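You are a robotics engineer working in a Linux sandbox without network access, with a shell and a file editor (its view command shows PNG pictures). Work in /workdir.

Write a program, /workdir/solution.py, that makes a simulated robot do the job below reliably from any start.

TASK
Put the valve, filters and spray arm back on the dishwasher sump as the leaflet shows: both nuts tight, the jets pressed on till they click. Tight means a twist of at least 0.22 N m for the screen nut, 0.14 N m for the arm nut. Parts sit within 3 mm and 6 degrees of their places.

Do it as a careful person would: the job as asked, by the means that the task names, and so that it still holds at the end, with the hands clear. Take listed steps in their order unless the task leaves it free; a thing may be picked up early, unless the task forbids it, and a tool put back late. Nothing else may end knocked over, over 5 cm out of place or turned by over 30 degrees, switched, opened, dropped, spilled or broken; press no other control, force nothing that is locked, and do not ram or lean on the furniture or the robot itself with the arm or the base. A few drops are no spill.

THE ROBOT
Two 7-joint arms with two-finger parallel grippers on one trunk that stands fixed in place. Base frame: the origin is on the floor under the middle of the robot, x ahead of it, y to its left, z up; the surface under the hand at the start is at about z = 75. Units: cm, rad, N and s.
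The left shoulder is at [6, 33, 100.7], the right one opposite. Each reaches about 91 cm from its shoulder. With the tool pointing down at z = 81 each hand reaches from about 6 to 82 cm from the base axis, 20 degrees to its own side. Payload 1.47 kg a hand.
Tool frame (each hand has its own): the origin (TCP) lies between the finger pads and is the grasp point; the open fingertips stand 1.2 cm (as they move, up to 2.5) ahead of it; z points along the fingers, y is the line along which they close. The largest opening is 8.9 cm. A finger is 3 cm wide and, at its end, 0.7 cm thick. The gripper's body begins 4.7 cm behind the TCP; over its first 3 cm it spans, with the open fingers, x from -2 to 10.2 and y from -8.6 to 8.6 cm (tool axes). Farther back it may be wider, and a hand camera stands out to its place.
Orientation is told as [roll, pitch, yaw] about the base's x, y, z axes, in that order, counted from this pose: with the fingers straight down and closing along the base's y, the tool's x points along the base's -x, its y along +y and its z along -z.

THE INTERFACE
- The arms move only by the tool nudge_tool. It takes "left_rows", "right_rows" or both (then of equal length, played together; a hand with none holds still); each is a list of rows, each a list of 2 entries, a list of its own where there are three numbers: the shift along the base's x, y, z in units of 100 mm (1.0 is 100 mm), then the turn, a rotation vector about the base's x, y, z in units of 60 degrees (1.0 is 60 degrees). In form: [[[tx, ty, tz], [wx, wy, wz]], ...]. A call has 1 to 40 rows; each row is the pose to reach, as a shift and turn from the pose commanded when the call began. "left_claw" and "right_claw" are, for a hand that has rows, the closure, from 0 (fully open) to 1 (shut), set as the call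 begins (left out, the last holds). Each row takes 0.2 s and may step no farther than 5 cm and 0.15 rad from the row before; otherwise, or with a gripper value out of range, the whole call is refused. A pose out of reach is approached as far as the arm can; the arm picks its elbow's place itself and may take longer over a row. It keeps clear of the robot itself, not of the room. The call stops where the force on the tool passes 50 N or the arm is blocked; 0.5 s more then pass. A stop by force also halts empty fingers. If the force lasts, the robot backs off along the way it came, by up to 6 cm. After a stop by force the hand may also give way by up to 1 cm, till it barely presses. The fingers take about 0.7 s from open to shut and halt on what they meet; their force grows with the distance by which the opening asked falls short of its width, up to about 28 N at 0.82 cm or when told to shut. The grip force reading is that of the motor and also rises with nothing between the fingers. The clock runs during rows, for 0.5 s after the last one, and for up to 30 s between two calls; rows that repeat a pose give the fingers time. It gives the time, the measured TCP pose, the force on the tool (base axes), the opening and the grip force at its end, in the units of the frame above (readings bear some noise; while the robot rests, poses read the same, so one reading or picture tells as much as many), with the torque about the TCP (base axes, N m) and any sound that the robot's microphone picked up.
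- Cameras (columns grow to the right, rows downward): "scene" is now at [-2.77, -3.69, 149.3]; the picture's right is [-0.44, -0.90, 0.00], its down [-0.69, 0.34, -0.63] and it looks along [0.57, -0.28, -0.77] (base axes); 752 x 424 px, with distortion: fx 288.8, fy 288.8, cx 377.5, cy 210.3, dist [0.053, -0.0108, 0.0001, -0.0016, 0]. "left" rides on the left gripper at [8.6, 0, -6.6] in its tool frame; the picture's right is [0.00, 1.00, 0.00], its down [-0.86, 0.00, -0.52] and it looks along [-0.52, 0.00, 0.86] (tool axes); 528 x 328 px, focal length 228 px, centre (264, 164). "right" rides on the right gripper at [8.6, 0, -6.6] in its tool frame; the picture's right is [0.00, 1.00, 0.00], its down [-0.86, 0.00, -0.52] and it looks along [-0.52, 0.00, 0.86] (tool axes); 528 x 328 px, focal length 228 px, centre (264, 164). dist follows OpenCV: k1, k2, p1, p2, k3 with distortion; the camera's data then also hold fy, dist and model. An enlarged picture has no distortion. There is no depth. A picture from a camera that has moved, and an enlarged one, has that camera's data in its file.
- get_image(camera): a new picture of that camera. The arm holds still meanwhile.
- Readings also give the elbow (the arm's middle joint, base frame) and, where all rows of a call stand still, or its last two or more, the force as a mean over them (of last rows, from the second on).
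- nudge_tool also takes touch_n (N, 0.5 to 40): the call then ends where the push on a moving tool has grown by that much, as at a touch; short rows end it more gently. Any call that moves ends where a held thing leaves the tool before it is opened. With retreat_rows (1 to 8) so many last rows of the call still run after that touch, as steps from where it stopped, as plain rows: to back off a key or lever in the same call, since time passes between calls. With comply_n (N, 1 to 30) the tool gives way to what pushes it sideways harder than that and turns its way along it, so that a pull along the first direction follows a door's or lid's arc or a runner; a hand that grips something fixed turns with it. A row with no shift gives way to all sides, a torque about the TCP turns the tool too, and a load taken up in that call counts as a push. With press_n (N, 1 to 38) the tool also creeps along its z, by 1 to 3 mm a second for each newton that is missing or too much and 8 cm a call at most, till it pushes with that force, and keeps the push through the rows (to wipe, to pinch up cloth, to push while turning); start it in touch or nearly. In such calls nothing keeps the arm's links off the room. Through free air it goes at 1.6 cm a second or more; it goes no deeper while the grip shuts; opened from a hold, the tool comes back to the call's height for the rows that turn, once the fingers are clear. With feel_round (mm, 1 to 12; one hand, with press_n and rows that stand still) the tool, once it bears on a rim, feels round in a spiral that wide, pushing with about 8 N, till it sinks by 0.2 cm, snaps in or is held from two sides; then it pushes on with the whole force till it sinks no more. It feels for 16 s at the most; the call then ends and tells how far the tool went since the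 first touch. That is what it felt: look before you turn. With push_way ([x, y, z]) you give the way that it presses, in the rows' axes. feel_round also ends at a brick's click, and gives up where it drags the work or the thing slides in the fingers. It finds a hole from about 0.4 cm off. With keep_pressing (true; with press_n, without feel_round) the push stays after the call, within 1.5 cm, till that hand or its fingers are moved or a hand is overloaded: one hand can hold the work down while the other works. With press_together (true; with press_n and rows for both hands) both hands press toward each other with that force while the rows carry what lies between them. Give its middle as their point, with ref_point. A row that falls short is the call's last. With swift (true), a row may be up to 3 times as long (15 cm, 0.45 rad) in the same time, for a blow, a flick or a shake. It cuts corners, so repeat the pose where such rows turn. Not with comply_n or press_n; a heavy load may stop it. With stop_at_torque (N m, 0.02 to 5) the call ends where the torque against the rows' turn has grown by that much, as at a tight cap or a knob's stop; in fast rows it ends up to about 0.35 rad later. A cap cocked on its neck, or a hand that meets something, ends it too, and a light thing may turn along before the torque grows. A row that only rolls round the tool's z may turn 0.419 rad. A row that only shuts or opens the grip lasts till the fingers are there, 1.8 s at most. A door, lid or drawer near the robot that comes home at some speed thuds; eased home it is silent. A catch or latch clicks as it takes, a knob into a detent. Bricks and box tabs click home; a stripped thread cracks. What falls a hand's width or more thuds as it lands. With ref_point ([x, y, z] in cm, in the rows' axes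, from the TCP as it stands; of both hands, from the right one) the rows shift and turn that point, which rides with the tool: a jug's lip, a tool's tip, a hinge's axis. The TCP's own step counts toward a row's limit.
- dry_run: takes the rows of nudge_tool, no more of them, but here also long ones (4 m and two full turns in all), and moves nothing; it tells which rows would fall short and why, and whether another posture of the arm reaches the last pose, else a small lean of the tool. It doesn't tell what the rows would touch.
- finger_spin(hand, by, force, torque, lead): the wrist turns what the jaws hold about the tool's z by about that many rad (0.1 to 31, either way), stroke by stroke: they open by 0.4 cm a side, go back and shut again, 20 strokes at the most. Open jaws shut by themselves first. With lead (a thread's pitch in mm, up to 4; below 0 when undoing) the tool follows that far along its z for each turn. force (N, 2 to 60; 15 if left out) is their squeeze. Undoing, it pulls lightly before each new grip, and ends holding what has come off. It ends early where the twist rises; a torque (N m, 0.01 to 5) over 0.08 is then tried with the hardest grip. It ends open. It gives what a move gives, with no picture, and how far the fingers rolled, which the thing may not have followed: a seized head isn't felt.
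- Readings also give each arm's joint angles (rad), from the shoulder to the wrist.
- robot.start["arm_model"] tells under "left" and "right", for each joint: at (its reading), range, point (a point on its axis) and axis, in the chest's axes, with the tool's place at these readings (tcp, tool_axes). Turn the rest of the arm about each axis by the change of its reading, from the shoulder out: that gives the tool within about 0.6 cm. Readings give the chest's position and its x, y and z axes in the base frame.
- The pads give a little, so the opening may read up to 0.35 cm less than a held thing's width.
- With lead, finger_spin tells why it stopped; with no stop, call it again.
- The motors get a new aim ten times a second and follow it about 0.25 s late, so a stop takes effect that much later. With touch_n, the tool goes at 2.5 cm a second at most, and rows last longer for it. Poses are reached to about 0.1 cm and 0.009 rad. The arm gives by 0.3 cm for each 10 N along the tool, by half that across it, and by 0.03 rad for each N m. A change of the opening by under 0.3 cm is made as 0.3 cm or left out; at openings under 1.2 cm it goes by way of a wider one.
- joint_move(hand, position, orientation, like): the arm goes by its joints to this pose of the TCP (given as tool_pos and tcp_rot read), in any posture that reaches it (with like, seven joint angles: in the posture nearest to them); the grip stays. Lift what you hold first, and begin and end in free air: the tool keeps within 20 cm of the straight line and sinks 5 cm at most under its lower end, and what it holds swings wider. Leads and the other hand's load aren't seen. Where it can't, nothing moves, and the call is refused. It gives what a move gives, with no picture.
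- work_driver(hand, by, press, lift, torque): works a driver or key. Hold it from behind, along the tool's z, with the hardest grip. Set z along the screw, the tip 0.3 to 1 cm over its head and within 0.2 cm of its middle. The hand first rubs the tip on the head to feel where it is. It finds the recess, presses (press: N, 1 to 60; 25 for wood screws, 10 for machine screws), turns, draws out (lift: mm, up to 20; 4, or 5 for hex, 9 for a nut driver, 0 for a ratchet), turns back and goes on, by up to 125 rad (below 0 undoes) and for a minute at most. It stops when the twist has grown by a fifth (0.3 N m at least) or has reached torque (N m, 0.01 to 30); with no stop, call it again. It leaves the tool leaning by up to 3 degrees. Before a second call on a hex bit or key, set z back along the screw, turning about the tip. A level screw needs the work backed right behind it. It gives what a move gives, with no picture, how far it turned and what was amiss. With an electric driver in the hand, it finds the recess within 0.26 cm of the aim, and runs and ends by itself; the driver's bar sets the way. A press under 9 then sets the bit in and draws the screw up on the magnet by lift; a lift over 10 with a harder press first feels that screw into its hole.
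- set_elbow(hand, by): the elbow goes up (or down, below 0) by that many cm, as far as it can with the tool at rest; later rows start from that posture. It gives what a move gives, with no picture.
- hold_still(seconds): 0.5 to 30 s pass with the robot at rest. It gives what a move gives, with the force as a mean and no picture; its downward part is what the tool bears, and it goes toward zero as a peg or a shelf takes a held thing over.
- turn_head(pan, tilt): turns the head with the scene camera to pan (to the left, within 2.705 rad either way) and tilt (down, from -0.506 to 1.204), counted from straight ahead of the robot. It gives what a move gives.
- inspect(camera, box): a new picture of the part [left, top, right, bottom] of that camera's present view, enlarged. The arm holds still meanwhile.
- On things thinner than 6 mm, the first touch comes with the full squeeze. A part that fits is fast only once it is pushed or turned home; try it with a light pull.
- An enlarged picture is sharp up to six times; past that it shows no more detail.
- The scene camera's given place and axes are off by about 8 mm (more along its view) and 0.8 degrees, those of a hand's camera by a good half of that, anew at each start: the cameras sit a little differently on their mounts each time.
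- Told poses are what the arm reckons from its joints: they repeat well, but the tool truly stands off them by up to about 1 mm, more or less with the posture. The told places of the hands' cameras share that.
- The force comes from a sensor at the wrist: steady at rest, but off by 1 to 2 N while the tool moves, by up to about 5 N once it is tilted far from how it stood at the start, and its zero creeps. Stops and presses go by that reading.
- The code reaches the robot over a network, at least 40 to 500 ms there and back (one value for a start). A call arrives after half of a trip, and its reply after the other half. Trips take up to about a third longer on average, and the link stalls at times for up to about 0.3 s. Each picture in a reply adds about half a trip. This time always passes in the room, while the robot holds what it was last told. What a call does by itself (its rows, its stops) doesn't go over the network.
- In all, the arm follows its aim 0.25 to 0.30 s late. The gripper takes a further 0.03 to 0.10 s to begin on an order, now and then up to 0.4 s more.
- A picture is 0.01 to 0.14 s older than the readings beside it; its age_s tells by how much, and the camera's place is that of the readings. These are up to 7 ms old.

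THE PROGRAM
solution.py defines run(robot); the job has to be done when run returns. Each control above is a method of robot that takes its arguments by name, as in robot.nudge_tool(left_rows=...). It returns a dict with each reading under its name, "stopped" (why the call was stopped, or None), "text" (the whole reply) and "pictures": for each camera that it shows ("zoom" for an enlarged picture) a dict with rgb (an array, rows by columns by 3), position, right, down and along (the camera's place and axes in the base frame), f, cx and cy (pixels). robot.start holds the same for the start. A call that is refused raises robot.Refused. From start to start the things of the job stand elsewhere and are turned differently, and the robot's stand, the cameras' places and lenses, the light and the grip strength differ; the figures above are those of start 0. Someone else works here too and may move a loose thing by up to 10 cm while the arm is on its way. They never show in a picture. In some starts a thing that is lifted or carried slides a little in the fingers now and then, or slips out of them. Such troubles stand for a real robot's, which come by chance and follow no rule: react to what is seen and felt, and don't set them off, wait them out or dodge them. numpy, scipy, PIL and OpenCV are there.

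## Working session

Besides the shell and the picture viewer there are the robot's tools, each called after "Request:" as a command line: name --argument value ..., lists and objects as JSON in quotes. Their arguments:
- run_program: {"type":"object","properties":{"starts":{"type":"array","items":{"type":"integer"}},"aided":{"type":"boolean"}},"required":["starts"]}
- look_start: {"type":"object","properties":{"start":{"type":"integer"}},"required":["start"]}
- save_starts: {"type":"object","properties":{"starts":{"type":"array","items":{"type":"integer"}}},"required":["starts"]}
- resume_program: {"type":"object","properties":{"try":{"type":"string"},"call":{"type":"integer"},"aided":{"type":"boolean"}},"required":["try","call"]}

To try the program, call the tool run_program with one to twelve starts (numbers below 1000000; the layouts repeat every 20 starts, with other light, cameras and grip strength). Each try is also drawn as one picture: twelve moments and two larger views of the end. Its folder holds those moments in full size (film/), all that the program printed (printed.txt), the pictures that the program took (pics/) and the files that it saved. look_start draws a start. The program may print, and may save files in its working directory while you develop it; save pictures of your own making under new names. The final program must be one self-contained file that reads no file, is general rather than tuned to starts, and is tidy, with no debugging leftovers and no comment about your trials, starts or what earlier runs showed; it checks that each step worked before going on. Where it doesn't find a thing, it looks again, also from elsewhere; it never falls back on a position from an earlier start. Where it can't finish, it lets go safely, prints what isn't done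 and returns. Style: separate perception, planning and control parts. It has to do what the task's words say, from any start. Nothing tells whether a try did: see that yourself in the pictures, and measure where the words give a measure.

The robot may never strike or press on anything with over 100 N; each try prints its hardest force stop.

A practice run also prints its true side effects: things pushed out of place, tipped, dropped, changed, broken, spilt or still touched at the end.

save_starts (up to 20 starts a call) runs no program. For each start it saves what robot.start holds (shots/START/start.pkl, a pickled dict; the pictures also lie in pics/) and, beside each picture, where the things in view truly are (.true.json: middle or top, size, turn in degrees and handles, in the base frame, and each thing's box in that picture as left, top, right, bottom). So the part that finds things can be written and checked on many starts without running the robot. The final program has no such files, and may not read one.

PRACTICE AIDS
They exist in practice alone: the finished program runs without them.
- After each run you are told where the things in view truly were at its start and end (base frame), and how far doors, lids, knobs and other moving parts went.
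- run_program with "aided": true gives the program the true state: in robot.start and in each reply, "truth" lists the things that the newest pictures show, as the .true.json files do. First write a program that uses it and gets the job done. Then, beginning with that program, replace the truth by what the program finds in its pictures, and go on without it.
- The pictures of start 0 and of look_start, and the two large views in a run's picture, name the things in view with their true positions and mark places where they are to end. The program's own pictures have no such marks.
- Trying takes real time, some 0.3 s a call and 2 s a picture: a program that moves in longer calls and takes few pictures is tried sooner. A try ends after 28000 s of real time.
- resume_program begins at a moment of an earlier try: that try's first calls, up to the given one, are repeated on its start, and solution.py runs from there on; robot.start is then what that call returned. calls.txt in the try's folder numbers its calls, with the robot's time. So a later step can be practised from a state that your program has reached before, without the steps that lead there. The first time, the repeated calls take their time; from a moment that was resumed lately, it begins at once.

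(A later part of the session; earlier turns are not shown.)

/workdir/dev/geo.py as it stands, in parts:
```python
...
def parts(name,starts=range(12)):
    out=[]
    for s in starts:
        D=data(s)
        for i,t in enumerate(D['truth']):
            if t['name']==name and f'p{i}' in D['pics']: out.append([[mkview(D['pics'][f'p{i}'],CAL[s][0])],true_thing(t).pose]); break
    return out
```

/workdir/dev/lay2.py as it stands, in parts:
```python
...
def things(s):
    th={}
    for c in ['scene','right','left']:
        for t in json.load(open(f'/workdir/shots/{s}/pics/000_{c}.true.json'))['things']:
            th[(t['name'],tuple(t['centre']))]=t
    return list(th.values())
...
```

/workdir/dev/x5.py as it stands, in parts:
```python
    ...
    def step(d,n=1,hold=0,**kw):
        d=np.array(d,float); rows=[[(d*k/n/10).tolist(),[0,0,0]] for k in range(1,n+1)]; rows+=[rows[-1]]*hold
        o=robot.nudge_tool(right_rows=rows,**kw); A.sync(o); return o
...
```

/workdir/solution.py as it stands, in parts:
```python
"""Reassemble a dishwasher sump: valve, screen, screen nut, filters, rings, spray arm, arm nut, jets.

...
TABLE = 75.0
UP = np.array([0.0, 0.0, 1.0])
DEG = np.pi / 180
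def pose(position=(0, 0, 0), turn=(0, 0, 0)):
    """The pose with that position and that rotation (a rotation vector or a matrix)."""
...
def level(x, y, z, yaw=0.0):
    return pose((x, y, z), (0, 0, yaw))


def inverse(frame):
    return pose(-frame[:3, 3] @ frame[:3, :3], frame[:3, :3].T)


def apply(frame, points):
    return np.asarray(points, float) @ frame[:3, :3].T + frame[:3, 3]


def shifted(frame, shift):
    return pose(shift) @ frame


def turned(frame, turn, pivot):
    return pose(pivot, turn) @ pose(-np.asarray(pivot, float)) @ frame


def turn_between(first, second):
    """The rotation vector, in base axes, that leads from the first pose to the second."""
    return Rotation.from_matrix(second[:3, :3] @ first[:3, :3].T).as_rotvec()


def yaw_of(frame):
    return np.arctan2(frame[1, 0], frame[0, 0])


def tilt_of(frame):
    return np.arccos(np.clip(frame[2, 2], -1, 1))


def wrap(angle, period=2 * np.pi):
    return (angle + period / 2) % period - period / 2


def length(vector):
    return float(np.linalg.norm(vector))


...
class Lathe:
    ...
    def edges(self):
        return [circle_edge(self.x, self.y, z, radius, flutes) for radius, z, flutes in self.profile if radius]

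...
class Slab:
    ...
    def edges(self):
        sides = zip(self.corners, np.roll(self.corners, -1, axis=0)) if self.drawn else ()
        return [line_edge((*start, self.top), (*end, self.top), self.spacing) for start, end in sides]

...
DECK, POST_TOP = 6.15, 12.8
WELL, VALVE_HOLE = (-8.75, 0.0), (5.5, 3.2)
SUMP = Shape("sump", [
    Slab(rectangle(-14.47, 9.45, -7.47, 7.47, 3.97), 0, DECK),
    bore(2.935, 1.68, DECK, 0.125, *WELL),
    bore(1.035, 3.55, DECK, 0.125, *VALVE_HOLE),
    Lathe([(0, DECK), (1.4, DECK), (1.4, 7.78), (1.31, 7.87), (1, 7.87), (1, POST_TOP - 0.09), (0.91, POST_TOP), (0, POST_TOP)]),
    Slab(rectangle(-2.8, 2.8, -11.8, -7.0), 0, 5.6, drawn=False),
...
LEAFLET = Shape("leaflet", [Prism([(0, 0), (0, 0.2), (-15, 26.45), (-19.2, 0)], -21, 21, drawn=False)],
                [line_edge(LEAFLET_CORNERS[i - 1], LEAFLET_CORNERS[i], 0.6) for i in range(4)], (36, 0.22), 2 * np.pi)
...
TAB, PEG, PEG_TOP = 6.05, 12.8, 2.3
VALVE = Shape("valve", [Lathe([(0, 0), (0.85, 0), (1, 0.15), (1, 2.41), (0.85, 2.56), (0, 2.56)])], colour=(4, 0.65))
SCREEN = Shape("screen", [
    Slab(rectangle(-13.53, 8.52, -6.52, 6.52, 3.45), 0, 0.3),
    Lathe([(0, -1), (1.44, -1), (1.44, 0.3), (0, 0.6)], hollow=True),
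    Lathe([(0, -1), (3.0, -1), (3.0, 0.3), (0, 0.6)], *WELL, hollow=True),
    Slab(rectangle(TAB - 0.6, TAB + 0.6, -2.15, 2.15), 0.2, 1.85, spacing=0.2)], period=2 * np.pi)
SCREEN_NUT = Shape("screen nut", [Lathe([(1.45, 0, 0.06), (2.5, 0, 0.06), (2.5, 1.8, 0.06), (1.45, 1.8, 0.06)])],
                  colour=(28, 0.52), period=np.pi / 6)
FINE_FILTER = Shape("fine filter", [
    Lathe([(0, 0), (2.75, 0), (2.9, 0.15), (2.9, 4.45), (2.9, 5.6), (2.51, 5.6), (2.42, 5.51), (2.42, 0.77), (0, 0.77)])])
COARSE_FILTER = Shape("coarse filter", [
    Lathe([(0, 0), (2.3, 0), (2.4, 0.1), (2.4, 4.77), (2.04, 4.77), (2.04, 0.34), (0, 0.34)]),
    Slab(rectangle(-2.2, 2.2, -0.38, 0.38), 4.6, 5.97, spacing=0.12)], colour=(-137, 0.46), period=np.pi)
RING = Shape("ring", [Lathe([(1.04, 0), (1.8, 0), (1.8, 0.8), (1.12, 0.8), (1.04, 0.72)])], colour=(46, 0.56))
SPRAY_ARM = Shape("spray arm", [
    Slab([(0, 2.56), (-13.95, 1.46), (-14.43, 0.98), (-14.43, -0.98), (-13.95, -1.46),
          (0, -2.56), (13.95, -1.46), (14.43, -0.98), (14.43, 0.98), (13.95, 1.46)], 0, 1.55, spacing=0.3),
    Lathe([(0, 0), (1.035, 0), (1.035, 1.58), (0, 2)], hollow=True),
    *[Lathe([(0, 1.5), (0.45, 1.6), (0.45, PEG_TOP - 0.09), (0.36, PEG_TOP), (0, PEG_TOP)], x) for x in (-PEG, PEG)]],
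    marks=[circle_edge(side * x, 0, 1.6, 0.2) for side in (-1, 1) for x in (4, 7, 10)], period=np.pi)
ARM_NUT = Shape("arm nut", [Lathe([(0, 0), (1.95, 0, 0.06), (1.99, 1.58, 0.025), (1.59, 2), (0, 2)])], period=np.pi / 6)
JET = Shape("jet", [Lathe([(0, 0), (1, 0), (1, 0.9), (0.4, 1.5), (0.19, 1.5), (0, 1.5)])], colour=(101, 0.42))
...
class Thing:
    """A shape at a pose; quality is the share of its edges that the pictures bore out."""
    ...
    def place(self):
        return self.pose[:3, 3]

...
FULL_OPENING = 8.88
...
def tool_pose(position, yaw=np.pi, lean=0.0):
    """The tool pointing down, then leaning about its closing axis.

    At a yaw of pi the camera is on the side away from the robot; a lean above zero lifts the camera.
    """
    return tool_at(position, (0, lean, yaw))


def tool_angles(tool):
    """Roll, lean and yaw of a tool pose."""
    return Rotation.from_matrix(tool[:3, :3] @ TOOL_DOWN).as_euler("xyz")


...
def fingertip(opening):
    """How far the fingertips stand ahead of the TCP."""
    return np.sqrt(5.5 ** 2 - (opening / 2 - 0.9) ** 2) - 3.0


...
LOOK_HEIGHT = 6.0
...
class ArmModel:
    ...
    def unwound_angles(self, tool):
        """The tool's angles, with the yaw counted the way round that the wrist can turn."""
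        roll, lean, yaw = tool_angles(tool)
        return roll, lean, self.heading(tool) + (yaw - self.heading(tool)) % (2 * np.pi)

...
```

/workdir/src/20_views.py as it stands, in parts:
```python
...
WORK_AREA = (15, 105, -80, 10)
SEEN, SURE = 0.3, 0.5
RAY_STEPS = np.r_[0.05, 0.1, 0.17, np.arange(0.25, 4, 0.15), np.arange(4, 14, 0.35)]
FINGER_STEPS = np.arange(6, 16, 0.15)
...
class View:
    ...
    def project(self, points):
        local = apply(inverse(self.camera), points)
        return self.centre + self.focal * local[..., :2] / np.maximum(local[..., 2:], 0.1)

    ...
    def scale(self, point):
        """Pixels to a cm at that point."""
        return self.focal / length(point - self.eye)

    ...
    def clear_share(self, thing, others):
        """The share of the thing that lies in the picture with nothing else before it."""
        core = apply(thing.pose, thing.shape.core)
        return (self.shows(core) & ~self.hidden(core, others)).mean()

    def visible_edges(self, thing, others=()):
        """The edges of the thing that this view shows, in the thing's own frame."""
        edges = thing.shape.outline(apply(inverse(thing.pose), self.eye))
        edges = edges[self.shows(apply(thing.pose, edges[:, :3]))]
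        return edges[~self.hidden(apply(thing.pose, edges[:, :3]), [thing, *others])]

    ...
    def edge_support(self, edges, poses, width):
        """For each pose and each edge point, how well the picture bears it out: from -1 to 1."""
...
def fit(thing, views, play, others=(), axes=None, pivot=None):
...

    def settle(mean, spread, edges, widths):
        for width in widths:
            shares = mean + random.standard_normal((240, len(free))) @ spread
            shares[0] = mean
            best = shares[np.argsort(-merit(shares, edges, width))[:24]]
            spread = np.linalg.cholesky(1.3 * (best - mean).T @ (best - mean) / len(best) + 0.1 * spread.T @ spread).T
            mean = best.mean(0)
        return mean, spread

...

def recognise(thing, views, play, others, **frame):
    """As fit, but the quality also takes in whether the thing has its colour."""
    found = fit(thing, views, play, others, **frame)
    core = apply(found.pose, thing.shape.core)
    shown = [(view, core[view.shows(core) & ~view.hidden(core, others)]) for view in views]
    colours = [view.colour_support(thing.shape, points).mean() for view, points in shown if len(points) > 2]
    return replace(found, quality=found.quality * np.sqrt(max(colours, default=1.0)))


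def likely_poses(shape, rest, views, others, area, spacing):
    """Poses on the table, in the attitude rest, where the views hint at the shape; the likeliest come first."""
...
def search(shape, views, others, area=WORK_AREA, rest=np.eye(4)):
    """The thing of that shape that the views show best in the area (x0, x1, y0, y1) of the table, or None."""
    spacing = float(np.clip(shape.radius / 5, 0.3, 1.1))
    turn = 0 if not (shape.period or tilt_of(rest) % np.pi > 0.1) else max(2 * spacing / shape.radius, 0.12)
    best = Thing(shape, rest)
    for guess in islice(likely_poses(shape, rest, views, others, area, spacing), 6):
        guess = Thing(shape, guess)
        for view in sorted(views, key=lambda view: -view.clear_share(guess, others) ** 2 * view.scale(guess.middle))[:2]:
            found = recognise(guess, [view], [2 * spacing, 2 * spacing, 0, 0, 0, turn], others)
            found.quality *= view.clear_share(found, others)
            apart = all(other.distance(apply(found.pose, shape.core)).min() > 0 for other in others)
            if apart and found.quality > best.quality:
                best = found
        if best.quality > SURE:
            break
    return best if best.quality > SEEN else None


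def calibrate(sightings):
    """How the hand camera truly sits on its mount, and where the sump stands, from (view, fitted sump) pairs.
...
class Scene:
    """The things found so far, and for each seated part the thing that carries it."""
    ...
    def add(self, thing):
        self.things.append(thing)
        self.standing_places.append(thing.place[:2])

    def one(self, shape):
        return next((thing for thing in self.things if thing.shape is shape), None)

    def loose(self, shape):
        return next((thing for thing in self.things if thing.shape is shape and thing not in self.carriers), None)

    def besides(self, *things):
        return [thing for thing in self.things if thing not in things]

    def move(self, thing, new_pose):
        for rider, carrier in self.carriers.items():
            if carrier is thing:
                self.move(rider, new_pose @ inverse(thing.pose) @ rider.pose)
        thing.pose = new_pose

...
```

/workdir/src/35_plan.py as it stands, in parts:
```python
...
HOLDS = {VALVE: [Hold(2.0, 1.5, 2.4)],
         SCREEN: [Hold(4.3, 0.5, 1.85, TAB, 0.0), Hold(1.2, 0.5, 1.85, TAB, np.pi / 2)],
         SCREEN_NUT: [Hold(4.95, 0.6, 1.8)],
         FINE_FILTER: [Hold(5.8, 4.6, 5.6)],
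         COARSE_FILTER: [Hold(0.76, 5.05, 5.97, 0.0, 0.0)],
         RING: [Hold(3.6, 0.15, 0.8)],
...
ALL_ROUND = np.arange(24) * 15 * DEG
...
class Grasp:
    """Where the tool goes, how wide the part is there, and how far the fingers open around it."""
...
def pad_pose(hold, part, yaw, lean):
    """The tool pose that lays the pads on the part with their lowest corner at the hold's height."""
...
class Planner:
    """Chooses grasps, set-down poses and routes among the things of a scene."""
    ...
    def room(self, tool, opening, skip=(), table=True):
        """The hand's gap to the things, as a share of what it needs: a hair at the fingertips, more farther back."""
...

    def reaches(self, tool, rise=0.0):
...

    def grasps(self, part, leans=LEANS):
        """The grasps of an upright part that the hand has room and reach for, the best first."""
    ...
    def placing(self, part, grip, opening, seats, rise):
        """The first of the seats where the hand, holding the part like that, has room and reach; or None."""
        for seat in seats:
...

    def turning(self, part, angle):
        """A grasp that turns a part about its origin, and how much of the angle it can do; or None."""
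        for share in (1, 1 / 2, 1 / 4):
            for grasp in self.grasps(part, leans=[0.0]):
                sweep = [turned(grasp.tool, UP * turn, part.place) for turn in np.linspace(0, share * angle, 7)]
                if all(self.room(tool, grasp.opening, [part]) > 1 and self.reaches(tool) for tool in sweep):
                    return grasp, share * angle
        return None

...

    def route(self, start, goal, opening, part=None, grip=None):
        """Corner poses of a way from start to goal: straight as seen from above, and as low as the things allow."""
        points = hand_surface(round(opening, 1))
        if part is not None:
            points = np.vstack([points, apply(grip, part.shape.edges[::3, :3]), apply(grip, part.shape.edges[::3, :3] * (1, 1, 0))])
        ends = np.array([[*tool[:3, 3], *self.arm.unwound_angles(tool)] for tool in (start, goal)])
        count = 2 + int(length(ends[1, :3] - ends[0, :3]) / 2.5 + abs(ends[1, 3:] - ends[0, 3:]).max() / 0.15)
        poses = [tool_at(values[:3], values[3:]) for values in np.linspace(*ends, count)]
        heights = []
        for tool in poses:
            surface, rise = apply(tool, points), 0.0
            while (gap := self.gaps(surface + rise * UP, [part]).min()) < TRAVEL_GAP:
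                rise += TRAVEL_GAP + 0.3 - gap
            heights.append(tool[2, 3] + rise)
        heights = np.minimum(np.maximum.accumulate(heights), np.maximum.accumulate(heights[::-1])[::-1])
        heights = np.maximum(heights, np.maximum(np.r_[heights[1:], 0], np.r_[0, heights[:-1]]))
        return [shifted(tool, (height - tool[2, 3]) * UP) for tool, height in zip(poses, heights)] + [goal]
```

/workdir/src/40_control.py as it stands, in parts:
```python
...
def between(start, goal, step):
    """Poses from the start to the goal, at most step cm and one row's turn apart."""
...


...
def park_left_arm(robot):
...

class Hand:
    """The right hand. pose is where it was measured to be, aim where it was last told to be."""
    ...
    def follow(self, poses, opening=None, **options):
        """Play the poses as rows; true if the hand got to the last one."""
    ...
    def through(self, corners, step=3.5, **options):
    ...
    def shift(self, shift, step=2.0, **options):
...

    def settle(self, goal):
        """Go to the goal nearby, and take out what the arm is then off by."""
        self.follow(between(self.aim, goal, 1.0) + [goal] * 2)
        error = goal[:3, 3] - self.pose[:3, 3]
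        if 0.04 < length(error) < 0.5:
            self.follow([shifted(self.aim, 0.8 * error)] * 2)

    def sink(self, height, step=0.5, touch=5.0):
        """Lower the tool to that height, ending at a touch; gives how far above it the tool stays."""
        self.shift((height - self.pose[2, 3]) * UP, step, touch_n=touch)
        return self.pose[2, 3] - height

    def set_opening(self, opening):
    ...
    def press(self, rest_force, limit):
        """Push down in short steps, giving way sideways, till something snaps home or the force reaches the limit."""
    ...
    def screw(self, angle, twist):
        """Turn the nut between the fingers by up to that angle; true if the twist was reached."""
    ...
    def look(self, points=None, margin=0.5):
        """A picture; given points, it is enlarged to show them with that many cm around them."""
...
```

```bash
cd /workdir && python3 - <<'EOF'
p='src/20_views.py'; s=open(p).read()
s=s.replace("SEEN, SURE = 0.3, 0.5","SEEN, SURE = 0.25, 0.5")
s=s.replace("np.arange(4, 14, 0.35)]","np.arange(4, 14, 0.35), np.arange(14, 40, 0.8)]")
old=s[s.index('    best = Thing(shape, rest)\n'):s.index('            found = recognise(guess')]
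new='''    guesses = (Thing(shape, guess) for guess in islice(likely_poses(shape, rest, views, others, area, spacing), 40))
    best = Thing(shape, rest)
    for guess in islice((guess for guess in guesses if any(view.clear_share(guess, others) > 0.5 for view in views)), 6):
        for view in sorted(views, key=lambda view: -view.clear_share(guess, others) ** 2 * view.scale(guess.middle))[:2]:
'''
s=s.replace(old,new)
s=s.replace('''    def one(self, shape):''','''    def remove(self, thing):
        self.things.remove(thing)
        self.carriers.pop(thing, None)

    def one(self, shape):''')
open(p,'w').write(s)

p='src/35_plan.py'; s=open(p).read()
s=s.replace('''                if all(self.room(tool, grasp.opening, [part]) > 1 and self.reaches(tool) for tool in sweep):
''','''                unbroken = abs(np.diff([self.arm.unwound_angles(tool)[2] for tool in sweep])).max() < np.pi
                if unbroken and all(self.room(tool, grasp.opening, [part]) > 1 and self.reaches(tool) for tool in sweep):
''')
open(p,'w').write(s)

p='src/40_control.py'; s=open(p).read()
old=s[s.index('    def settle('):s.index('    def sink(')]
new='''    def settle(self, goal):
        """Go to the goal nearby, in free air, and take out what the arm is then off by."""
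        self.follow(between(self.aim, goal, 1.0) + [goal] * 2)
        self.aim = self.pose
        if length(goal[:3, 3] - self.pose[:3, 3]) > 0.04:
            self.follow(between(self.aim, goal, 1.0) + [goal])

'''
s=s.replace(old,new)
open(p,'w').write(s)
EOF
cat > src/50_job.py <<'EOF'


# ======================================================================================
# The job
# ======================================================================================

@dataclass(frozen=True)
class Step:
    """A part, the thing that guides it, and the spot on that thing where it goes.

    mouth and seat are heights over the table: of the guide's top, and of the part's underside when it is home.
    The part is let go `early` cm above its seat; a nut is then screwed down with the twist (N m).
    """
    name: str
    shape: Shape
    guide: Shape
    spot: tuple
    mouth: float
    seat: float
    early: float = 0.0
    twist: float = 0.0


POST = (0.0, 0.0)
STEPS = [Step("valve", VALVE, SUMP, VALVE_HOLE, DECK, 3.6, early=1.25),
         Step("screen", SCREEN, SUMP, POST, POST_TOP, DECK, early=0.1),
         Step("screen nut", SCREEN_NUT, SUMP, POST, POST_TOP, 6.47, early=0.6, twist=0.3),
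         Step("fine filter", FINE_FILTER, SCREEN, WELL, 6.45, 1.65, early=0.4),
         Step("coarse filter", COARSE_FILTER, FINE_FILTER, POST, 7.25, 2.25, early=0.05),
         Step("lower ring", RING, SUMP, POST, POST_TOP, 8.27, early=0.1),
         Step("spray arm", SPRAY_ARM, SUMP, POST, POST_TOP, 9.07, early=0.05),
         Step("upper ring", RING, SUMP, POST, POST_TOP, 10.7, early=0.1),
         Step("arm nut", ARM_NUT, SUMP, POST, POST_TOP, 11.7, early=0.6, twist=0.19),
         Step("first jet", JET, SPRAY_ARM, (-PEG, 0.0), 11.37, 10.7),
         Step("second jet", JET, SPRAY_ARM, (PEG, 0.0), 11.37, 10.7)]
SEARCH_ORDER = [SCREEN, SPRAY_ARM, COARSE_FILTER, SCREEN_NUT, FINE_FILTER, RING, RING, VALVE, JET, JET, ARM_NUT]


def vantages(*rows):
    return [tool_pose(position, yaw * DEG, lean * DEG) for position, yaw, lean in rows]


SURVEYS = [vantages(((56, -32, 116), 270, 0), ((38, -44, 110), 180, 15), ((38, -18, 110), 180, 15),
                    ((58, -32, 110), 180, 20), ((78, -28, 106), 180, 35)),
           vantages(((76, -12, 104), 180, 30), ((54, -12, 106), 180, 15), ((30, -26, 106), 180, 15),
                    ((32, -56, 108), 180, 15), ((50, -40, 108), 180, 10), ((72, -38, 108), 180, 25))]
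AROUND_SUMP = vantages(((-2, 0, 22), 180, 25), ((-2, 0, 21), 290, 0), ((-2, 0, 29), 180, 0),
                       ((-2, 0, 21), 70, 0), ((-2, 0, 18), 180, 0))
AIM_OFFSETS = [(0, 0), (0, 0)] + [(reach * np.cos(angle), reach * np.sin(angle))
                                  for reach in (0.13, 0.26) for angle in np.arange(6) * 60 * DEG]
# A jet goes onto its peg a little askew, or it would knock the loose spray arm aside: (toward the hub, up) in cm.
JET_ENTRY = [(0.22, 0.2), (0.22, 0), (0.22, -0.2), (0.19, -0.4), (0.14, -0.6), (-0.1, -0.8)] + [(-0.12, -1.0)] * 3
TRIES = 8


class Setback(Exception):
    """Something didn't go as planned, and the step has to be tried again."""


class Job:
    """Takes the steps one by one and checks each. held is the part in the hand, grip its pose in the tool frame."""

    def __init__(self, robot):
        self.robot, self.hand, self.scene = robot, Hand(robot), Scene()
        self.planner = Planner(self.hand.arm, self.scene)
        self.held = self.grip = self.grasp = None
        self.seated, self.last_places = {}, {}

    @property
    def sump(self):
        return self.scene.one(SUMP)

    # ---- moving ----

    def travel(self, goal, opening=None):
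        hand = self.hand
        for _ in range(3):
            hand.aim = hand.pose
            corners = self.planner.route(hand.pose, goal, max(opening or 0, hand.opening), self.held, self.grip)
            arrived = hand.through(corners, opening=opening)
            self.check_hold()
            if arrived:
                return
            hand.shift(max(0.0, TABLE + 25 - hand.pose[2, 3]) * UP)
            self.check_hold()
            hand.swing(shifted(goal, max(0.0, TABLE + 25 - goal[2, 3]) * UP))
            self.check_hold()
        raise Setback("the hand didn't get there")

    def check_hold(self):
        """Keeps the scene up with the held part, and notes if it has left the fingers."""
        if self.held is not None:
            self.scene.move(self.held, self.hand.pose @ self.grip)
            if self.hand.opening < 0.5 * self.grasp.width:
                part, self.held = self.held, None
                self.lose(part)
                raise Setback(f"the {part.shape.name} slipped out of the fingers")

    def close_on(self, grasp):
        """Go down around a part and grip it."""
        hand = self.hand
        hand.settle(shifted(grasp.tool, (hand.pose[2, 3] - grasp.tool[2, 3]) * UP))
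        if hand.sink(grasp.tool[2, 3]) < 0.3:
            hand.set_opening(0)
            if abs(hand.opening - grasp.width) < 0.35:
                return
            hand.set_opening(grasp.opening)
        hand.shift(LOOK_HEIGHT * UP)
        raise Setback("the fingers didn't get hold")

    def release(self, grasp, rise=LOOK_HEIGHT):
        self.held = None
        self.hand.set_opening(grasp.opening)
        self.hand.shift(rise * UP, step=1.0)

    # ---- looking ----

    def observe(self, thing, play, margin=1.0, **frame):
        """The thing as a close picture from here shows it, within that play of where it should be."""
        view = self.hand.look(apply(thing.pose, thing.shape.edges[:, :3]), margin)
        return recognise(thing, [view], play, self.scene.besides(thing), **frame)

    def survey(self, poses):
        views = []
        for goal in poses:
            if self.planner.reaches(goal):
                self.travel(goal, FULL_OPENING)
                views.append(self.hand.look())
        return views

    def prepare(self):
        """Find the leaflet and the sump, calibrate the camera on the sump, then find the parts."""
        park_left_arm(self.robot)
        self.hand.shift(max(0.0, SURVEYS[0][0][2, 3] - self.hand.pose[2, 3]) * UP, step=4.0)
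        self.hand.swing(SURVEYS[0][0])
        views = []
        for poses in SURVEYS:
            views += self.survey(poses)
            for shape in LEAFLET, SUMP:
                if not self.scene.one(shape) and (found := search(shape, views, self.scene.things)):
                    self.scene.add(found)
            if self.sump:
                break
        else:
            raise Setback("the sump isn't to be seen")
        self.calibrate_camera(views)
        for shape in SEARCH_ORDER:
            if found := search(shape, views, self.scene.things):
                self.scene.add(found)

    def calibrate_camera(self, earlier_views):
        views = []
        for goal in AROUND_SUMP:
            self.travel(self.sump.pose @ goal)
            views.append(self.hand.look(apply(self.sump.pose, [(*WELL, DECK), (*POST, POST_TOP), (*VALVE_HOLE, DECK)]), 3))
        for play in [1.5, 1.5, 0.8, 0, 0, 0.05], [0.2, 0.2, 0.2, 0.01, 0.01, 0.01]:
            self.hand.correction, sump, misfit = calibrate([(view, fit(self.sump, [view], play)) for view in views])
            self.sump.pose = sump.pose
            for view in views + earlier_views:
                view.camera = view.told @ self.hand.correction

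    def lose(self, part):
        self.last_places[part.shape] = part.place
        self.scene.remove(part)

    def locate(self, shape):
        """A loose part of that shape; if none is known, look for it: first where it last was, then everywhere."""
        if part := self.scene.loose(shape):
            return part
        rounds = [(poses, WORK_AREA) for poses in SURVEYS]
        if shape in self.last_places:
            x, y, _ = self.last_places[shape]
            rounds.insert(0, (self.planner.overlooks(x, y), (x - 16, x + 16, y - 16, y + 16)))
        for poses, area in rounds:
            if part := search(shape, self.survey(poses), self.scene.things + self.scene.decoys, area):
                self.scene.add(part)
                return part
        raise Setback(f"no {shape.name} is to be seen")

    def measure_grip(self, view):
        """Learn from the view how the part sits in the fingers; true if it is much as was thought."""
        part, tool = self.held, self.hand.pose
        frame = dict(axes=level(0, 0, 0, tool_angles(tool)[2])[:3, :3], pivot=apply(tool, (0, 0, fingertip(self.hand.opening) - 0.5)))
        turn = min(part.shape.period / 2, 0.26)
        firm = recognise(part, [view], [0.3, 0.15, 0.03, 0, 0.02, turn], self.scene.besides(part), **frame)
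        slid = recognise(part, [view], [1.2, 0.15, 1.2, 0, 0.35, turn], self.scene.besides(part), **frame)
        found = slid if slid.quality > firm.quality + 0.05 else firm
        steady = length(found.place - part.place) < 0.35 and tilt_of(found.pose) < 0.05
        self.grip = inverse(tool) @ found.pose
        self.scene.move(part, found.pose)
        return steady

    # ---- the stages of a step ----

    def seats(self, step, part, height):
        """The poses that the part may take at that height over its seat, the handiest first."""
        guide = self.scene.one(step.guide)
        x, y, _ = apply(guide.pose, (*step.spot, 0))
        if step.shape.period == np.pi:
            yaws = yaw_of(self.sump.pose) + np.array([0, np.pi])
        else:
            yaws = yaw_of(self.sump.pose) + ALL_ROUND
        return [level(x, y, TABLE + height, yaw) for yaw in yaws]

    def choose_seat(self, step, part, tool, opening):
        """A seat that the hand can put the part on when it holds it as it would at that tool pose."""
        grip = inverse(tool) @ part.pose
        seats = self.seats(step, part, step.seat + step.early)
        if step.shape is SCREEN:
            seats.sort(key=lambda seat: abs(wrap(yaw_of(seat) - yaw_of(self.sump.pose))))
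        else:
            handy = 1.5 * np.pi if step.shape is JET else np.pi
            seats.sort(key=lambda seat: abs(wrap(tool_angles(seat @ inverse(grip))[2] - handy)))
        return self.planner.placing(part, grip, opening, seats, step.mouth + HOVER - step.seat)

    def fetch(self, step):
        """Pick up the step's part in a grip that will let the hand put it in its place."""
        part = self.locate(step.shape)
        for grasp in self.planner.grasps(part):
            if not part.shape.period:
                part.pose = level(*part.place, tool_angles(grasp.tool)[2])
            if self.choose_seat(step, part, grasp.tool, grasp.opening) is not None:
                return self.pick(part, grasp)
        raise Setback(f"the hand has no room to grip the {step.shape.name}")

    def pick(self, part, grasp):
        self.travel(shifted(grasp.tool, LOOK_HEIGHT * UP), grasp.opening)
        found = self.observe(part, [1, 1, 0, 0, 0, min(part.shape.period / 2, 0.26)], margin=1.5)
        if found.quality < SEEN:
            self.lose(part)
            raise Setback(f"the {part.shape.name} isn't where it was")
        change = found.pose @ inverse(part.pose) if part.shape.period > 1 else pose(found.place - part.place)
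        grasp = replace(grasp, tool=change @ grasp.tool)
        self.scene.move(part, found.pose)
        self.close_on(grasp)
        self.held, self.grasp, self.grip = part, grasp, inverse(self.hand.pose) @ part.pose

    def hover(self, step, seat, gap):
        """Hold the part level that far over the guide's mouth, and measure both. Gives the seat as seen from there."""
        guide = self.scene.one(step.guide)
        for _ in range(3):
            self.travel(level(*seat[:2, 3], TABLE + step.mouth + gap, yaw_of(seat)) @ inverse(self.grip))
            mouth = np.r_[seat[:2, 3], TABLE + step.mouth]
            view = self.hand.look(np.vstack([apply(self.held.pose, self.held.shape.edges[:, :3]), mouth, mouth + (2, 0, 0)]), 1.2)
            if self.measure_grip(view):
                break
        swing = 0.1 if guide.shape is SPRAY_ARM else 0
        seen = fit(guide, [view], [0.25, 0.25, 0, 0, 0, swing], self.scene.besides(guide), pivot=guide.place)
        if seen.quality > SEEN:
            seat = level(*apply(seen.pose, (*step.spot, 0))[:2], seat[2, 3], yaw_of(seat))
        return seat

    def put_in(self, step):
        """Lower the held part onto its post or into its hole, let go, and see that it is there."""
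        hand, part = self.hand, self.held
        seat = self.choose_seat(step, part, hand.pose, self.grasp.opening)
        if seat is None:
            raise Setback(f"the hand has no room to put in the {step.name}")
        for offset in AIM_OFFSETS:
            goal = shifted(self.hover(step, seat, HOVER), (*offset, 0)) @ inverse(self.grip)
            hand.settle(shifted(goal, (step.mouth + 0.6 - step.seat - step.early) * UP))
            self.check_hold()
            short = hand.sink(goal[2, 3], step=0.15)
            self.check_hold()
            if short < 0.3:
                break
        else:
            raise Setback(f"the {step.name} doesn't go in")
        self.release(self.grasp)
        self.confirm(step, part, level(*seat[:2, 3], TABLE + step.seat + (step.early if step.twist else 0), yaw_of(part.pose)))

    def confirm(self, step, part, expected):
        """See that the part sits as expected, and note it as seated."""
        self.scene.move(part, expected)
        found = self.observe(part, [0.1, 0.1, 1.0, 0, 0, min(part.shape.period / 2, 0.26)], pivot=part.place)
        if found.quality < SEEN:
            self.lose(part)
            raise Setback(f"the {step.name} isn't on its seat")
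        if found.place[2] - expected[2, 3] > 0.3:
            self.scene.move(part, found.pose)
            raise Setback(f"the {step.name} sits too high")
        self.scene.move(part, level(*expected[:3, 3], yaw_of(found.pose)))
        self.seated[step], self.scene.carriers[part] = part, self.scene.one(step.guide)

    def measure_turn(self, part):
        """Learn from a picture how a part on the post is turned against the sump."""
        view = self.hand.look(apply(self.sump.pose, SUMP.edges[:, :3]))
        sump = fit(self.sump, [view], [0.2, 0.2, 0, 0, 0, 0.01], self.scene.besides(self.sump))
        for turn in 0.2, part.shape.period / 2:
            found = fit(part, [view], [0.2, 0.2, 0, 0, 0, turn], self.scene.besides(part), pivot=part.place)
            if found.quality > SEEN:
                self.scene.move(part, level(*part.place, yaw_of(self.sump.pose) + yaw_of(found.pose) - yaw_of(sump.pose)))
                return
        raise Setback(f"the {part.shape.name} isn't to be seen on the post")

    def turn_to(self, part, angle, tolerance):
        """Turn a part on the post till it lies at that angle to the sump."""
        def left():
            return wrap(yaw_of(self.sump.pose) + angle - yaw_of(part.pose))

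        for _ in range(TRIES):
            self.travel(self.sump.pose @ OVER_SUMP)
            self.measure_turn(part)
            if abs(left()) < tolerance:
                return
            plan = self.planner.turning(part, left())
            if plan is None:
                break
            grasp, turn = plan
            self.travel(shifted(grasp.tool, 3 * UP), grasp.opening)
            self.close_on(grasp)
            if abs(turn) < 0.1:
                self.measure_turn(part)
                turn = left()
            start = self.hand.aim
            self.hand.through([turned(start, UP * share * turn, part.place) for share in np.linspace(0, 1, 2 + int(abs(turn) / 0.06))[1:]])
            self.scene.move(part, turned(part.pose, UP * turn_between(start, self.hand.pose)[2], part.place))
            self.release(grasp, 3.0)
        raise Setback(f"the {part.shape.name} doesn't line up with the sump")

    def tighten(self, step):
        """Grip the nut squarely on the post and screw it down till the twist is reached."""
        hand, nut = self.hand, self.seated[step]
        hold = HOLDS[nut.shape][0]
        grasp = Grasp(pad_pose(hold, nut, np.pi, 0.0), hold.width, hold.width + 1.6)
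        self.travel(shifted(grasp.tool, 3 * UP), grasp.opening)
        self.close_on(grasp)
        tight = any(hand.screw(2 * np.pi, step.twist) for _ in range(6))
        hand.set_opening(grasp.opening)
        hand.shift((TABLE + 22 - hand.pose[2, 3]) * UP)
        hand.swing(self.sump.pose @ OVER_SUMP)
        self.scene.move(nut, level(*nut.place[:2], TABLE + step.seat, yaw_of(nut.pose)))
        self.travel(shifted(pad_pose(hold, nut, np.pi, 0.0), LOOK_HEIGHT * UP))
        found = self.observe(nut, [0.1, 0.1, 0.8, 0, 0, nut.shape.period / 2])
        self.scene.move(nut, level(*nut.place, yaw_of(found.pose)))
        if not tight or found.quality < SEEN or found.place[2] - nut.place[2] > 0.25:
            raise Setback(f"the {step.name} isn't screwed home")

    def press_on(self, step):
        """Slip the held jet onto its peg and press till it snaps."""
        hand, jet, arm = self.hand, self.held, self.scene.one(SPRAY_ARM)
        seat = self.choose_seat(step, jet, hand.pose, self.grasp.opening)
        for _ in range(4):
            seat = self.hover(step, seat, 1.6)
            inward = (arm.place - seat[:3, 3]) * (1, 1, 0) / PEG
            on_peg = shifted(seat, (step.mouth - step.seat) * UP) @ inverse(self.grip)
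            path = [shifted(on_peg, along * inward + up * UP) for along, up in JET_ENTRY]
            hand.settle(path[0])
            rest_force = hand.force
            hand.follow(path[1:])
            self.check_hold()
            if on_peg[2, 3] - hand.pose[2, 3] > 0.78 and hand.press(rest_force, 17.0):
                hand.shift((hand.pose[2, 3] + 0.85 - hand.aim[2, 3]) * UP, step=0.2)
                self.release(self.grasp)
                return self.confirm(step, jet, seat)
            hand.shift((on_peg[2, 3] + 1.6 - hand.aim[2, 3]) * UP, step=0.3)
        raise Setback(f"the {step.name} doesn't snap on")

    def take(self, step):
        if step not in self.seated:
            if step.shape is JET and self.held is None:
                self.turn_to(self.scene.one(SPRAY_ARM), 0 if step.spot[0] < 0 else np.pi, 3 * DEG)
            if self.held is None:
                self.fetch(step)
            if step.shape is JET:
                self.press_on(step)
            else:
                self.put_in(step)
        part = self.seated[step]
        if step.shape is SCREEN:
            self.turn_to(part, 0, 0.35 * DEG)
        if step.shape is SPRAY_ARM:
            part.pose = level(*part.place, yaw_of(self.sump.pose) + wrap(yaw_of(part.pose) - yaw_of(self.sump.pose), np.pi))
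        if step.twist:
            self.tighten(step)

    def finish(self):
        self.turn_to(self.scene.one(SPRAY_ARM), np.pi, 3 * DEG)


HOVER = 4.5
OVER_SUMP = tool_pose((0, 0, 21), np.pi, 10 * DEG)


def persist(name, action, *arguments):
    """Do the action, again after each setback; true once it has worked."""
    for _ in range(TRIES):
        try:
            action(*arguments)
            return True
        except Setback as setback:
            print(f"{name}: {setback}")
    return False


def run(robot):
    job = Job(robot)
    tasks = [("survey", job.prepare), *((step.name, job.take, step) for step in STEPS), ("last check", job.finish)]
    while tasks and persist(*tasks[0]):
        tasks.pop(0)
    job.hand.shift(max(0.0, TABLE + 32 - job.hand.pose[2, 3]) * UP)
    print("Not done: " + ", ".join(task[0] for task in tasks) if tasks else "Done.")
EOF
python3 - <<'EOF'
p='/workdir/src/35_plan.py'; s=open(p).read()
s=s.replace('''    def route(self''','''    def overlooks(self, x, y):
        """Two tool poses from which the camera looks down on that place of the table."""
        poses = []
        for side in -5, 5:
            options = [tool_pose((x - back, y + side, TABLE + 24), np.pi, lean * DEG) for back, lean in ((0, 15), (8, 35), (18, 50))]
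            poses += islice((tool for tool in options if self.room(tool, FULL_OPENING) > 1 and self.reaches(tool)), 1)
        return poses

    def route(self''')
open(p,'w').write(s)
EOF
cat > dev/log.py <<'EOF'


# ---------------- dev logging ----------------
import pickle, time, os, sys
np.set_printoptions(precision=2,suppress=True,linewidth=200)
_LOG=open('log.txt','w'); _S=dict(n=0,t=0,truth={},hand=None,job=None)
def _log(*a): print(f"[{_S['t']:.0f}]",*a,file=_LOG,flush=True)
def overlay(v,things,others=(),gamma=.7):
    im=(255*(v.rgb/255)**gamma).astype(np.uint8).copy()
    for t in things:
        e=v.visible_edges(t,[o for o in list(others)+list(things) if o is not t])
        if not len(e): continue
        s=v.edge_support(e,t.pose[None],1.5)[0]
        for u,q in zip(v.project(apply(t.pose,e[:,:3])),s):
            cv2.circle(im,tuple(np.round(u*16).astype(int)),13,(0,255,255) if q>.4 else (255,0,255),-1,cv2.LINE_AA,4)
    return im
_fit=fit
def fit(thing,views,play,others=(),axes=None,pivot=None):
    f=_fit(thing,views,play,others,axes,pivot); f0=sys._getframe(1); who=f0.f_code.co_name
    if who=='recognise': who=f0.f_back.f_code.co_name
    if who=='observe': who=f0.f_back.f_back.f_code.co_name
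    if who not in('search','calibrate_camera','<listcomp>'):
        _S['n']+=1; os.makedirs('ov',exist_ok=True); cv2.imwrite(f"ov/{_S['n']:03d}.jpg",overlay(views[0],[f],others)[...,::-1])
        _log(f"  fit{_S['n']:03d} {who} {thing.shape.name} q {f.quality:.2f} d {f.place-thing.place} at {f.place} yaw {yaw_of(f.pose)/DEG:.1f} tilt {tilt_of(f.pose)/DEG:.1f}")
    return f
_search=search
def search(shape,*a,**k):
    f=_search(shape,*a,**k); _log('  search',shape.name,None if f is None else f'{f.quality:.2f} {f.place} tilt {tilt_of(f.pose)/DEG:.0f}'); return f
_rd=Hand._read
def _read(self,reply,aim=None):
    ok=_rd(self,reply,aim); _S['t']=reply['time_s']
    extra=[l[:150] for l in reply['text'].split('\n') if not l.startswith(('left','right','chest','head','time_s')) and l]
    if extra or (aim is not None and not ok): _log('    ',sys._getframe(2).f_code.co_name,self.pose[:3,3],'F',self.force,'w',self.opening,extra)
    return ok
Hand._read=_read
def _wrap(cls,name):
    f=getattr(cls,name)
    def g(self,*a,**k):
        h=self if cls is Hand else self.hand
        if cls is not Hand: _log(name,*[getattr(x,'name',None) or x.shape.name for x in a if isinstance(x,(Step,Thing,Shape))])
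        try: r=f(self,*a,**k)
        except Setback as e:
            if name in('take','prepare','finish'): _log('!! SETBACK',e)
            raise
        if cls is Hand or name=='close_on': _log('    ',name,'->',r if not isinstance(r,float) else round(r,2),h.pose[:3,3],(tool_angles(h.pose)/DEG).round(),'F',h.force,'w',h.opening)
        return r
    setattr(cls,name,g)
for _n in 'prepare take finish pick close_on put_in press_on turn_to tighten set_down right_part'.split():
    if hasattr(Job,_n): _wrap(Job,_n)
for _n in 'sink press swing'.split(): _wrap(Hand,_n)
class _Spy:
    def __init__(s,r): s._r=r; s.start=r.start; s.Refused=r.Refused
    def __getattr__(s,n):
        def g(**k):
            o=getattr(s._r,n)(**k); held=_S['job'].held if _S['job'] else None
            for t in o.get('truth') or []:
                c=np.array(t['centre']); known=_S['truth'].setdefault(t['name'],[])
                if not any(length(c-x)<.25 for x in known):
                    if known and _S['t']>60: _log('        truth',t['name'],c,t['yaw'],t['tilt'])
                    known.append(c)
            return o
        return g
_init=Job.__init__
def _i(self,robot): _init(self,robot); _S['job']=self
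Job.__init__=_i
_run=run
def run(robot):
    try: _run(_Spy(robot))
    finally:
        _log('end'); os.system('true')
EOF
cat > dev/mk.sh <<'EOF'
#!/bin/sh
cd /workdir && if [ "$1" = final ]; then cat src/*.py > solution.py; else cat src/*.py dev/log.py $1 > solution.py; fi && python3 -c "import ast;ast.parse(open('/workdir/solution.py').read())" && cd /tmp && python3 -c "exec(open('/workdir/solution.py').read())" && echo ok
EOF
chmod +x dev/mk.sh; dev/mk.sh
```

```text
ok
```

Request:
run_program --starts '[5,1]' --aided true

```text
start 5: the program ran to its end; ended at 246 s after 88 calls; force stops 0; side effects: none; picture: runs/024_start5/film.png
truly, at the start (base frame, cm): check valve middle [37.5, -18.4, 76.3], turned -58.0 degrees; filter screen middle [84.4, -32.8, 75.9], turned -84.0 degrees; fine filter middle [44.4, -27.7, 77.8], turned 112.0 degrees; coarse filter middle [33.9, -24.4, 78.0], turned 159.0 degrees; thrust ring middle [36.4, -36.2, 75.4], turned -120.0 degrees; spray arm middle [66.6, -15.4, 76.1], turned -177.0 degrees; thrust ring middle [23.2, -10.5, 75.4], turned -38.0 degrees; screen nut middle [38.8, -54.2, 75.9], turned 24.0 degrees; arm nut middle [50.2, -46.8, 76.0], turned -95.0 degrees; spray jet middle [39.9, -13.1, 75.7], turned -92.0 degrees; spray jet middle [45.8, -19.1, 75.7], turned -43.0 degrees; dishwasher leaflet middle [68.0, -61.9, 88.3], turned 178.0 degrees; dishwasher sump middle [62.0, -32.2, 81.4], turned -180.0 degrees
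truly, at the end (base frame, cm): check valve middle [70.0, -26.8, 79.9], turned -86.0 degrees; filter screen middle [84.4, -32.8, 75.9], turned -84.0 degrees; fine filter middle [44.4, -27.7, 77.8], turned 112.0 degrees; coarse filter middle [33.9, -24.4, 78.0], turned 159.0 degrees; thrust ring middle [36.4, -36.2, 75.4], turned -120.0 degrees; spray arm middle [66.6, -15.4, 76.1], turned -177.0 degrees; thrust ring middle [23.2, -10.5, 75.4], turned -38.0 degrees; screen nut middle [38.8, -54.2, 75.9], turned 24.0 degrees; arm nut middle [50.2, -46.8, 76.0], turned -95.0 degrees; spray jet middle [39.9, -13.1, 75.7], turned -92.0 degrees; spray jet middle [45.8, -19.1, 75.7], turned -43.0 degrees; dishwasher sump middle [62.0, -32.1, 81.4], turned 180.0 degrees; dishwasher leaflet middle [68.0, -61.9, 88.3], turned 178.0 degrees
screen: the hand has no room to grip the screen
screen: the hand has no room to grip the screen
screen: the hand has no room to grip the screen
screen: the hand has no room to grip the screen
screen: the hand has no room to grip the screen
screen: the hand has no room to grip the screen
screen: the hand has no room to grip the screen
screen: the hand has no room to grip the screen
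Not done: screen, screen nut, fine filter, coarse filter, lower ring, spray arm, upper ring, arm nut, first jet, second jet, last check

start 1: the program ran to its end; ended at 231 s after 92 calls; force stops 0; side effects: none; picture: runs/024_start1/film.png
truly, at the start (base frame, cm): check valve middle [40.1, -16.3, 76.3], turned 35.0 degrees; filter screen middle [93.0, -28.8, 75.9], turned 8.0 degrees; fine filter middle [50.0, -33.6, 77.8], turned -179.0 degrees; coarse filter middle [38.2, -26.9, 78.0], turned -86.0 degrees; thrust ring middle [45.2, -26.5, 75.4], turned 143.0 degrees; spray arm middle [67.7, -12.7, 76.1], turned -179.0 degrees; thrust ring middle [39.6, -42.2, 75.4], turned -122.0 degrees; screen nut middle [45.5, -54.4, 75.9], turned 135.0 degrees; arm nut middle [34.2, -10.7, 76.0], turned -85.0 degrees; spray jet middle [51.5, -22.0, 75.7], turned 126.0 degrees; spray jet middle [47.7, -8.1, 75.7], turned 162.0 degrees; dishwasher leaflet middle [75.1, -50.2, 88.3], turned -174.0 degrees; dishwasher sump middle [67.0, -27.2, 81.4], turned -180.0 degrees
truly, at the end (base frame, cm): check valve middle [75.0, -21.9, 79.9], turned 32.0 degrees; filter screen middle [93.0, -28.8, 75.9], turned 8.0 degrees; fine filter middle [50.0, -33.6, 77.8], turned -179.0 degrees; coarse filter middle [38.2, -26.9, 78.0], turned -86.0 degrees; thrust ring middle [45.2, -26.5, 75.4], turned 143.0 degrees; spray arm middle [67.7, -12.7, 76.1], turned -179.0 degrees; thrust ring middle [39.6, -42.2, 75.4], turned -122.0 degrees; screen nut middle [45.5, -54.4, 75.9], turned 135.0 degrees; arm nut middle [34.2, -10.7, 76.0], turned -85.0 degrees; spray jet middle [51.5, -22.0, 75.7], turned 126.0 degrees; spray jet middle [47.7, -8.1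, 75.7], turned 162.0 degrees; dishwasher sump middle [67.0, -27.1, 81.4], turned 180.0 degrees; dishwasher leaflet middle [75.1, -50.2, 88.3], turned -174.0 degrees
screen: the hand has no room to grip the screen
screen: the hand has no room to grip the screen
screen: the hand has no room to grip the screen
screen: the hand has no room to grip the screen
screen: the hand has no room to grip the screen
screen: the hand has no room to grip the screen
screen: the hand has no room to grip the screen
screen: the hand has no room to grip the screen
Not done: screen, screen nut, fine filter, coarse filter, lower ring, spray arm, upper ring, arm nut, first jet, second jet, last check
```

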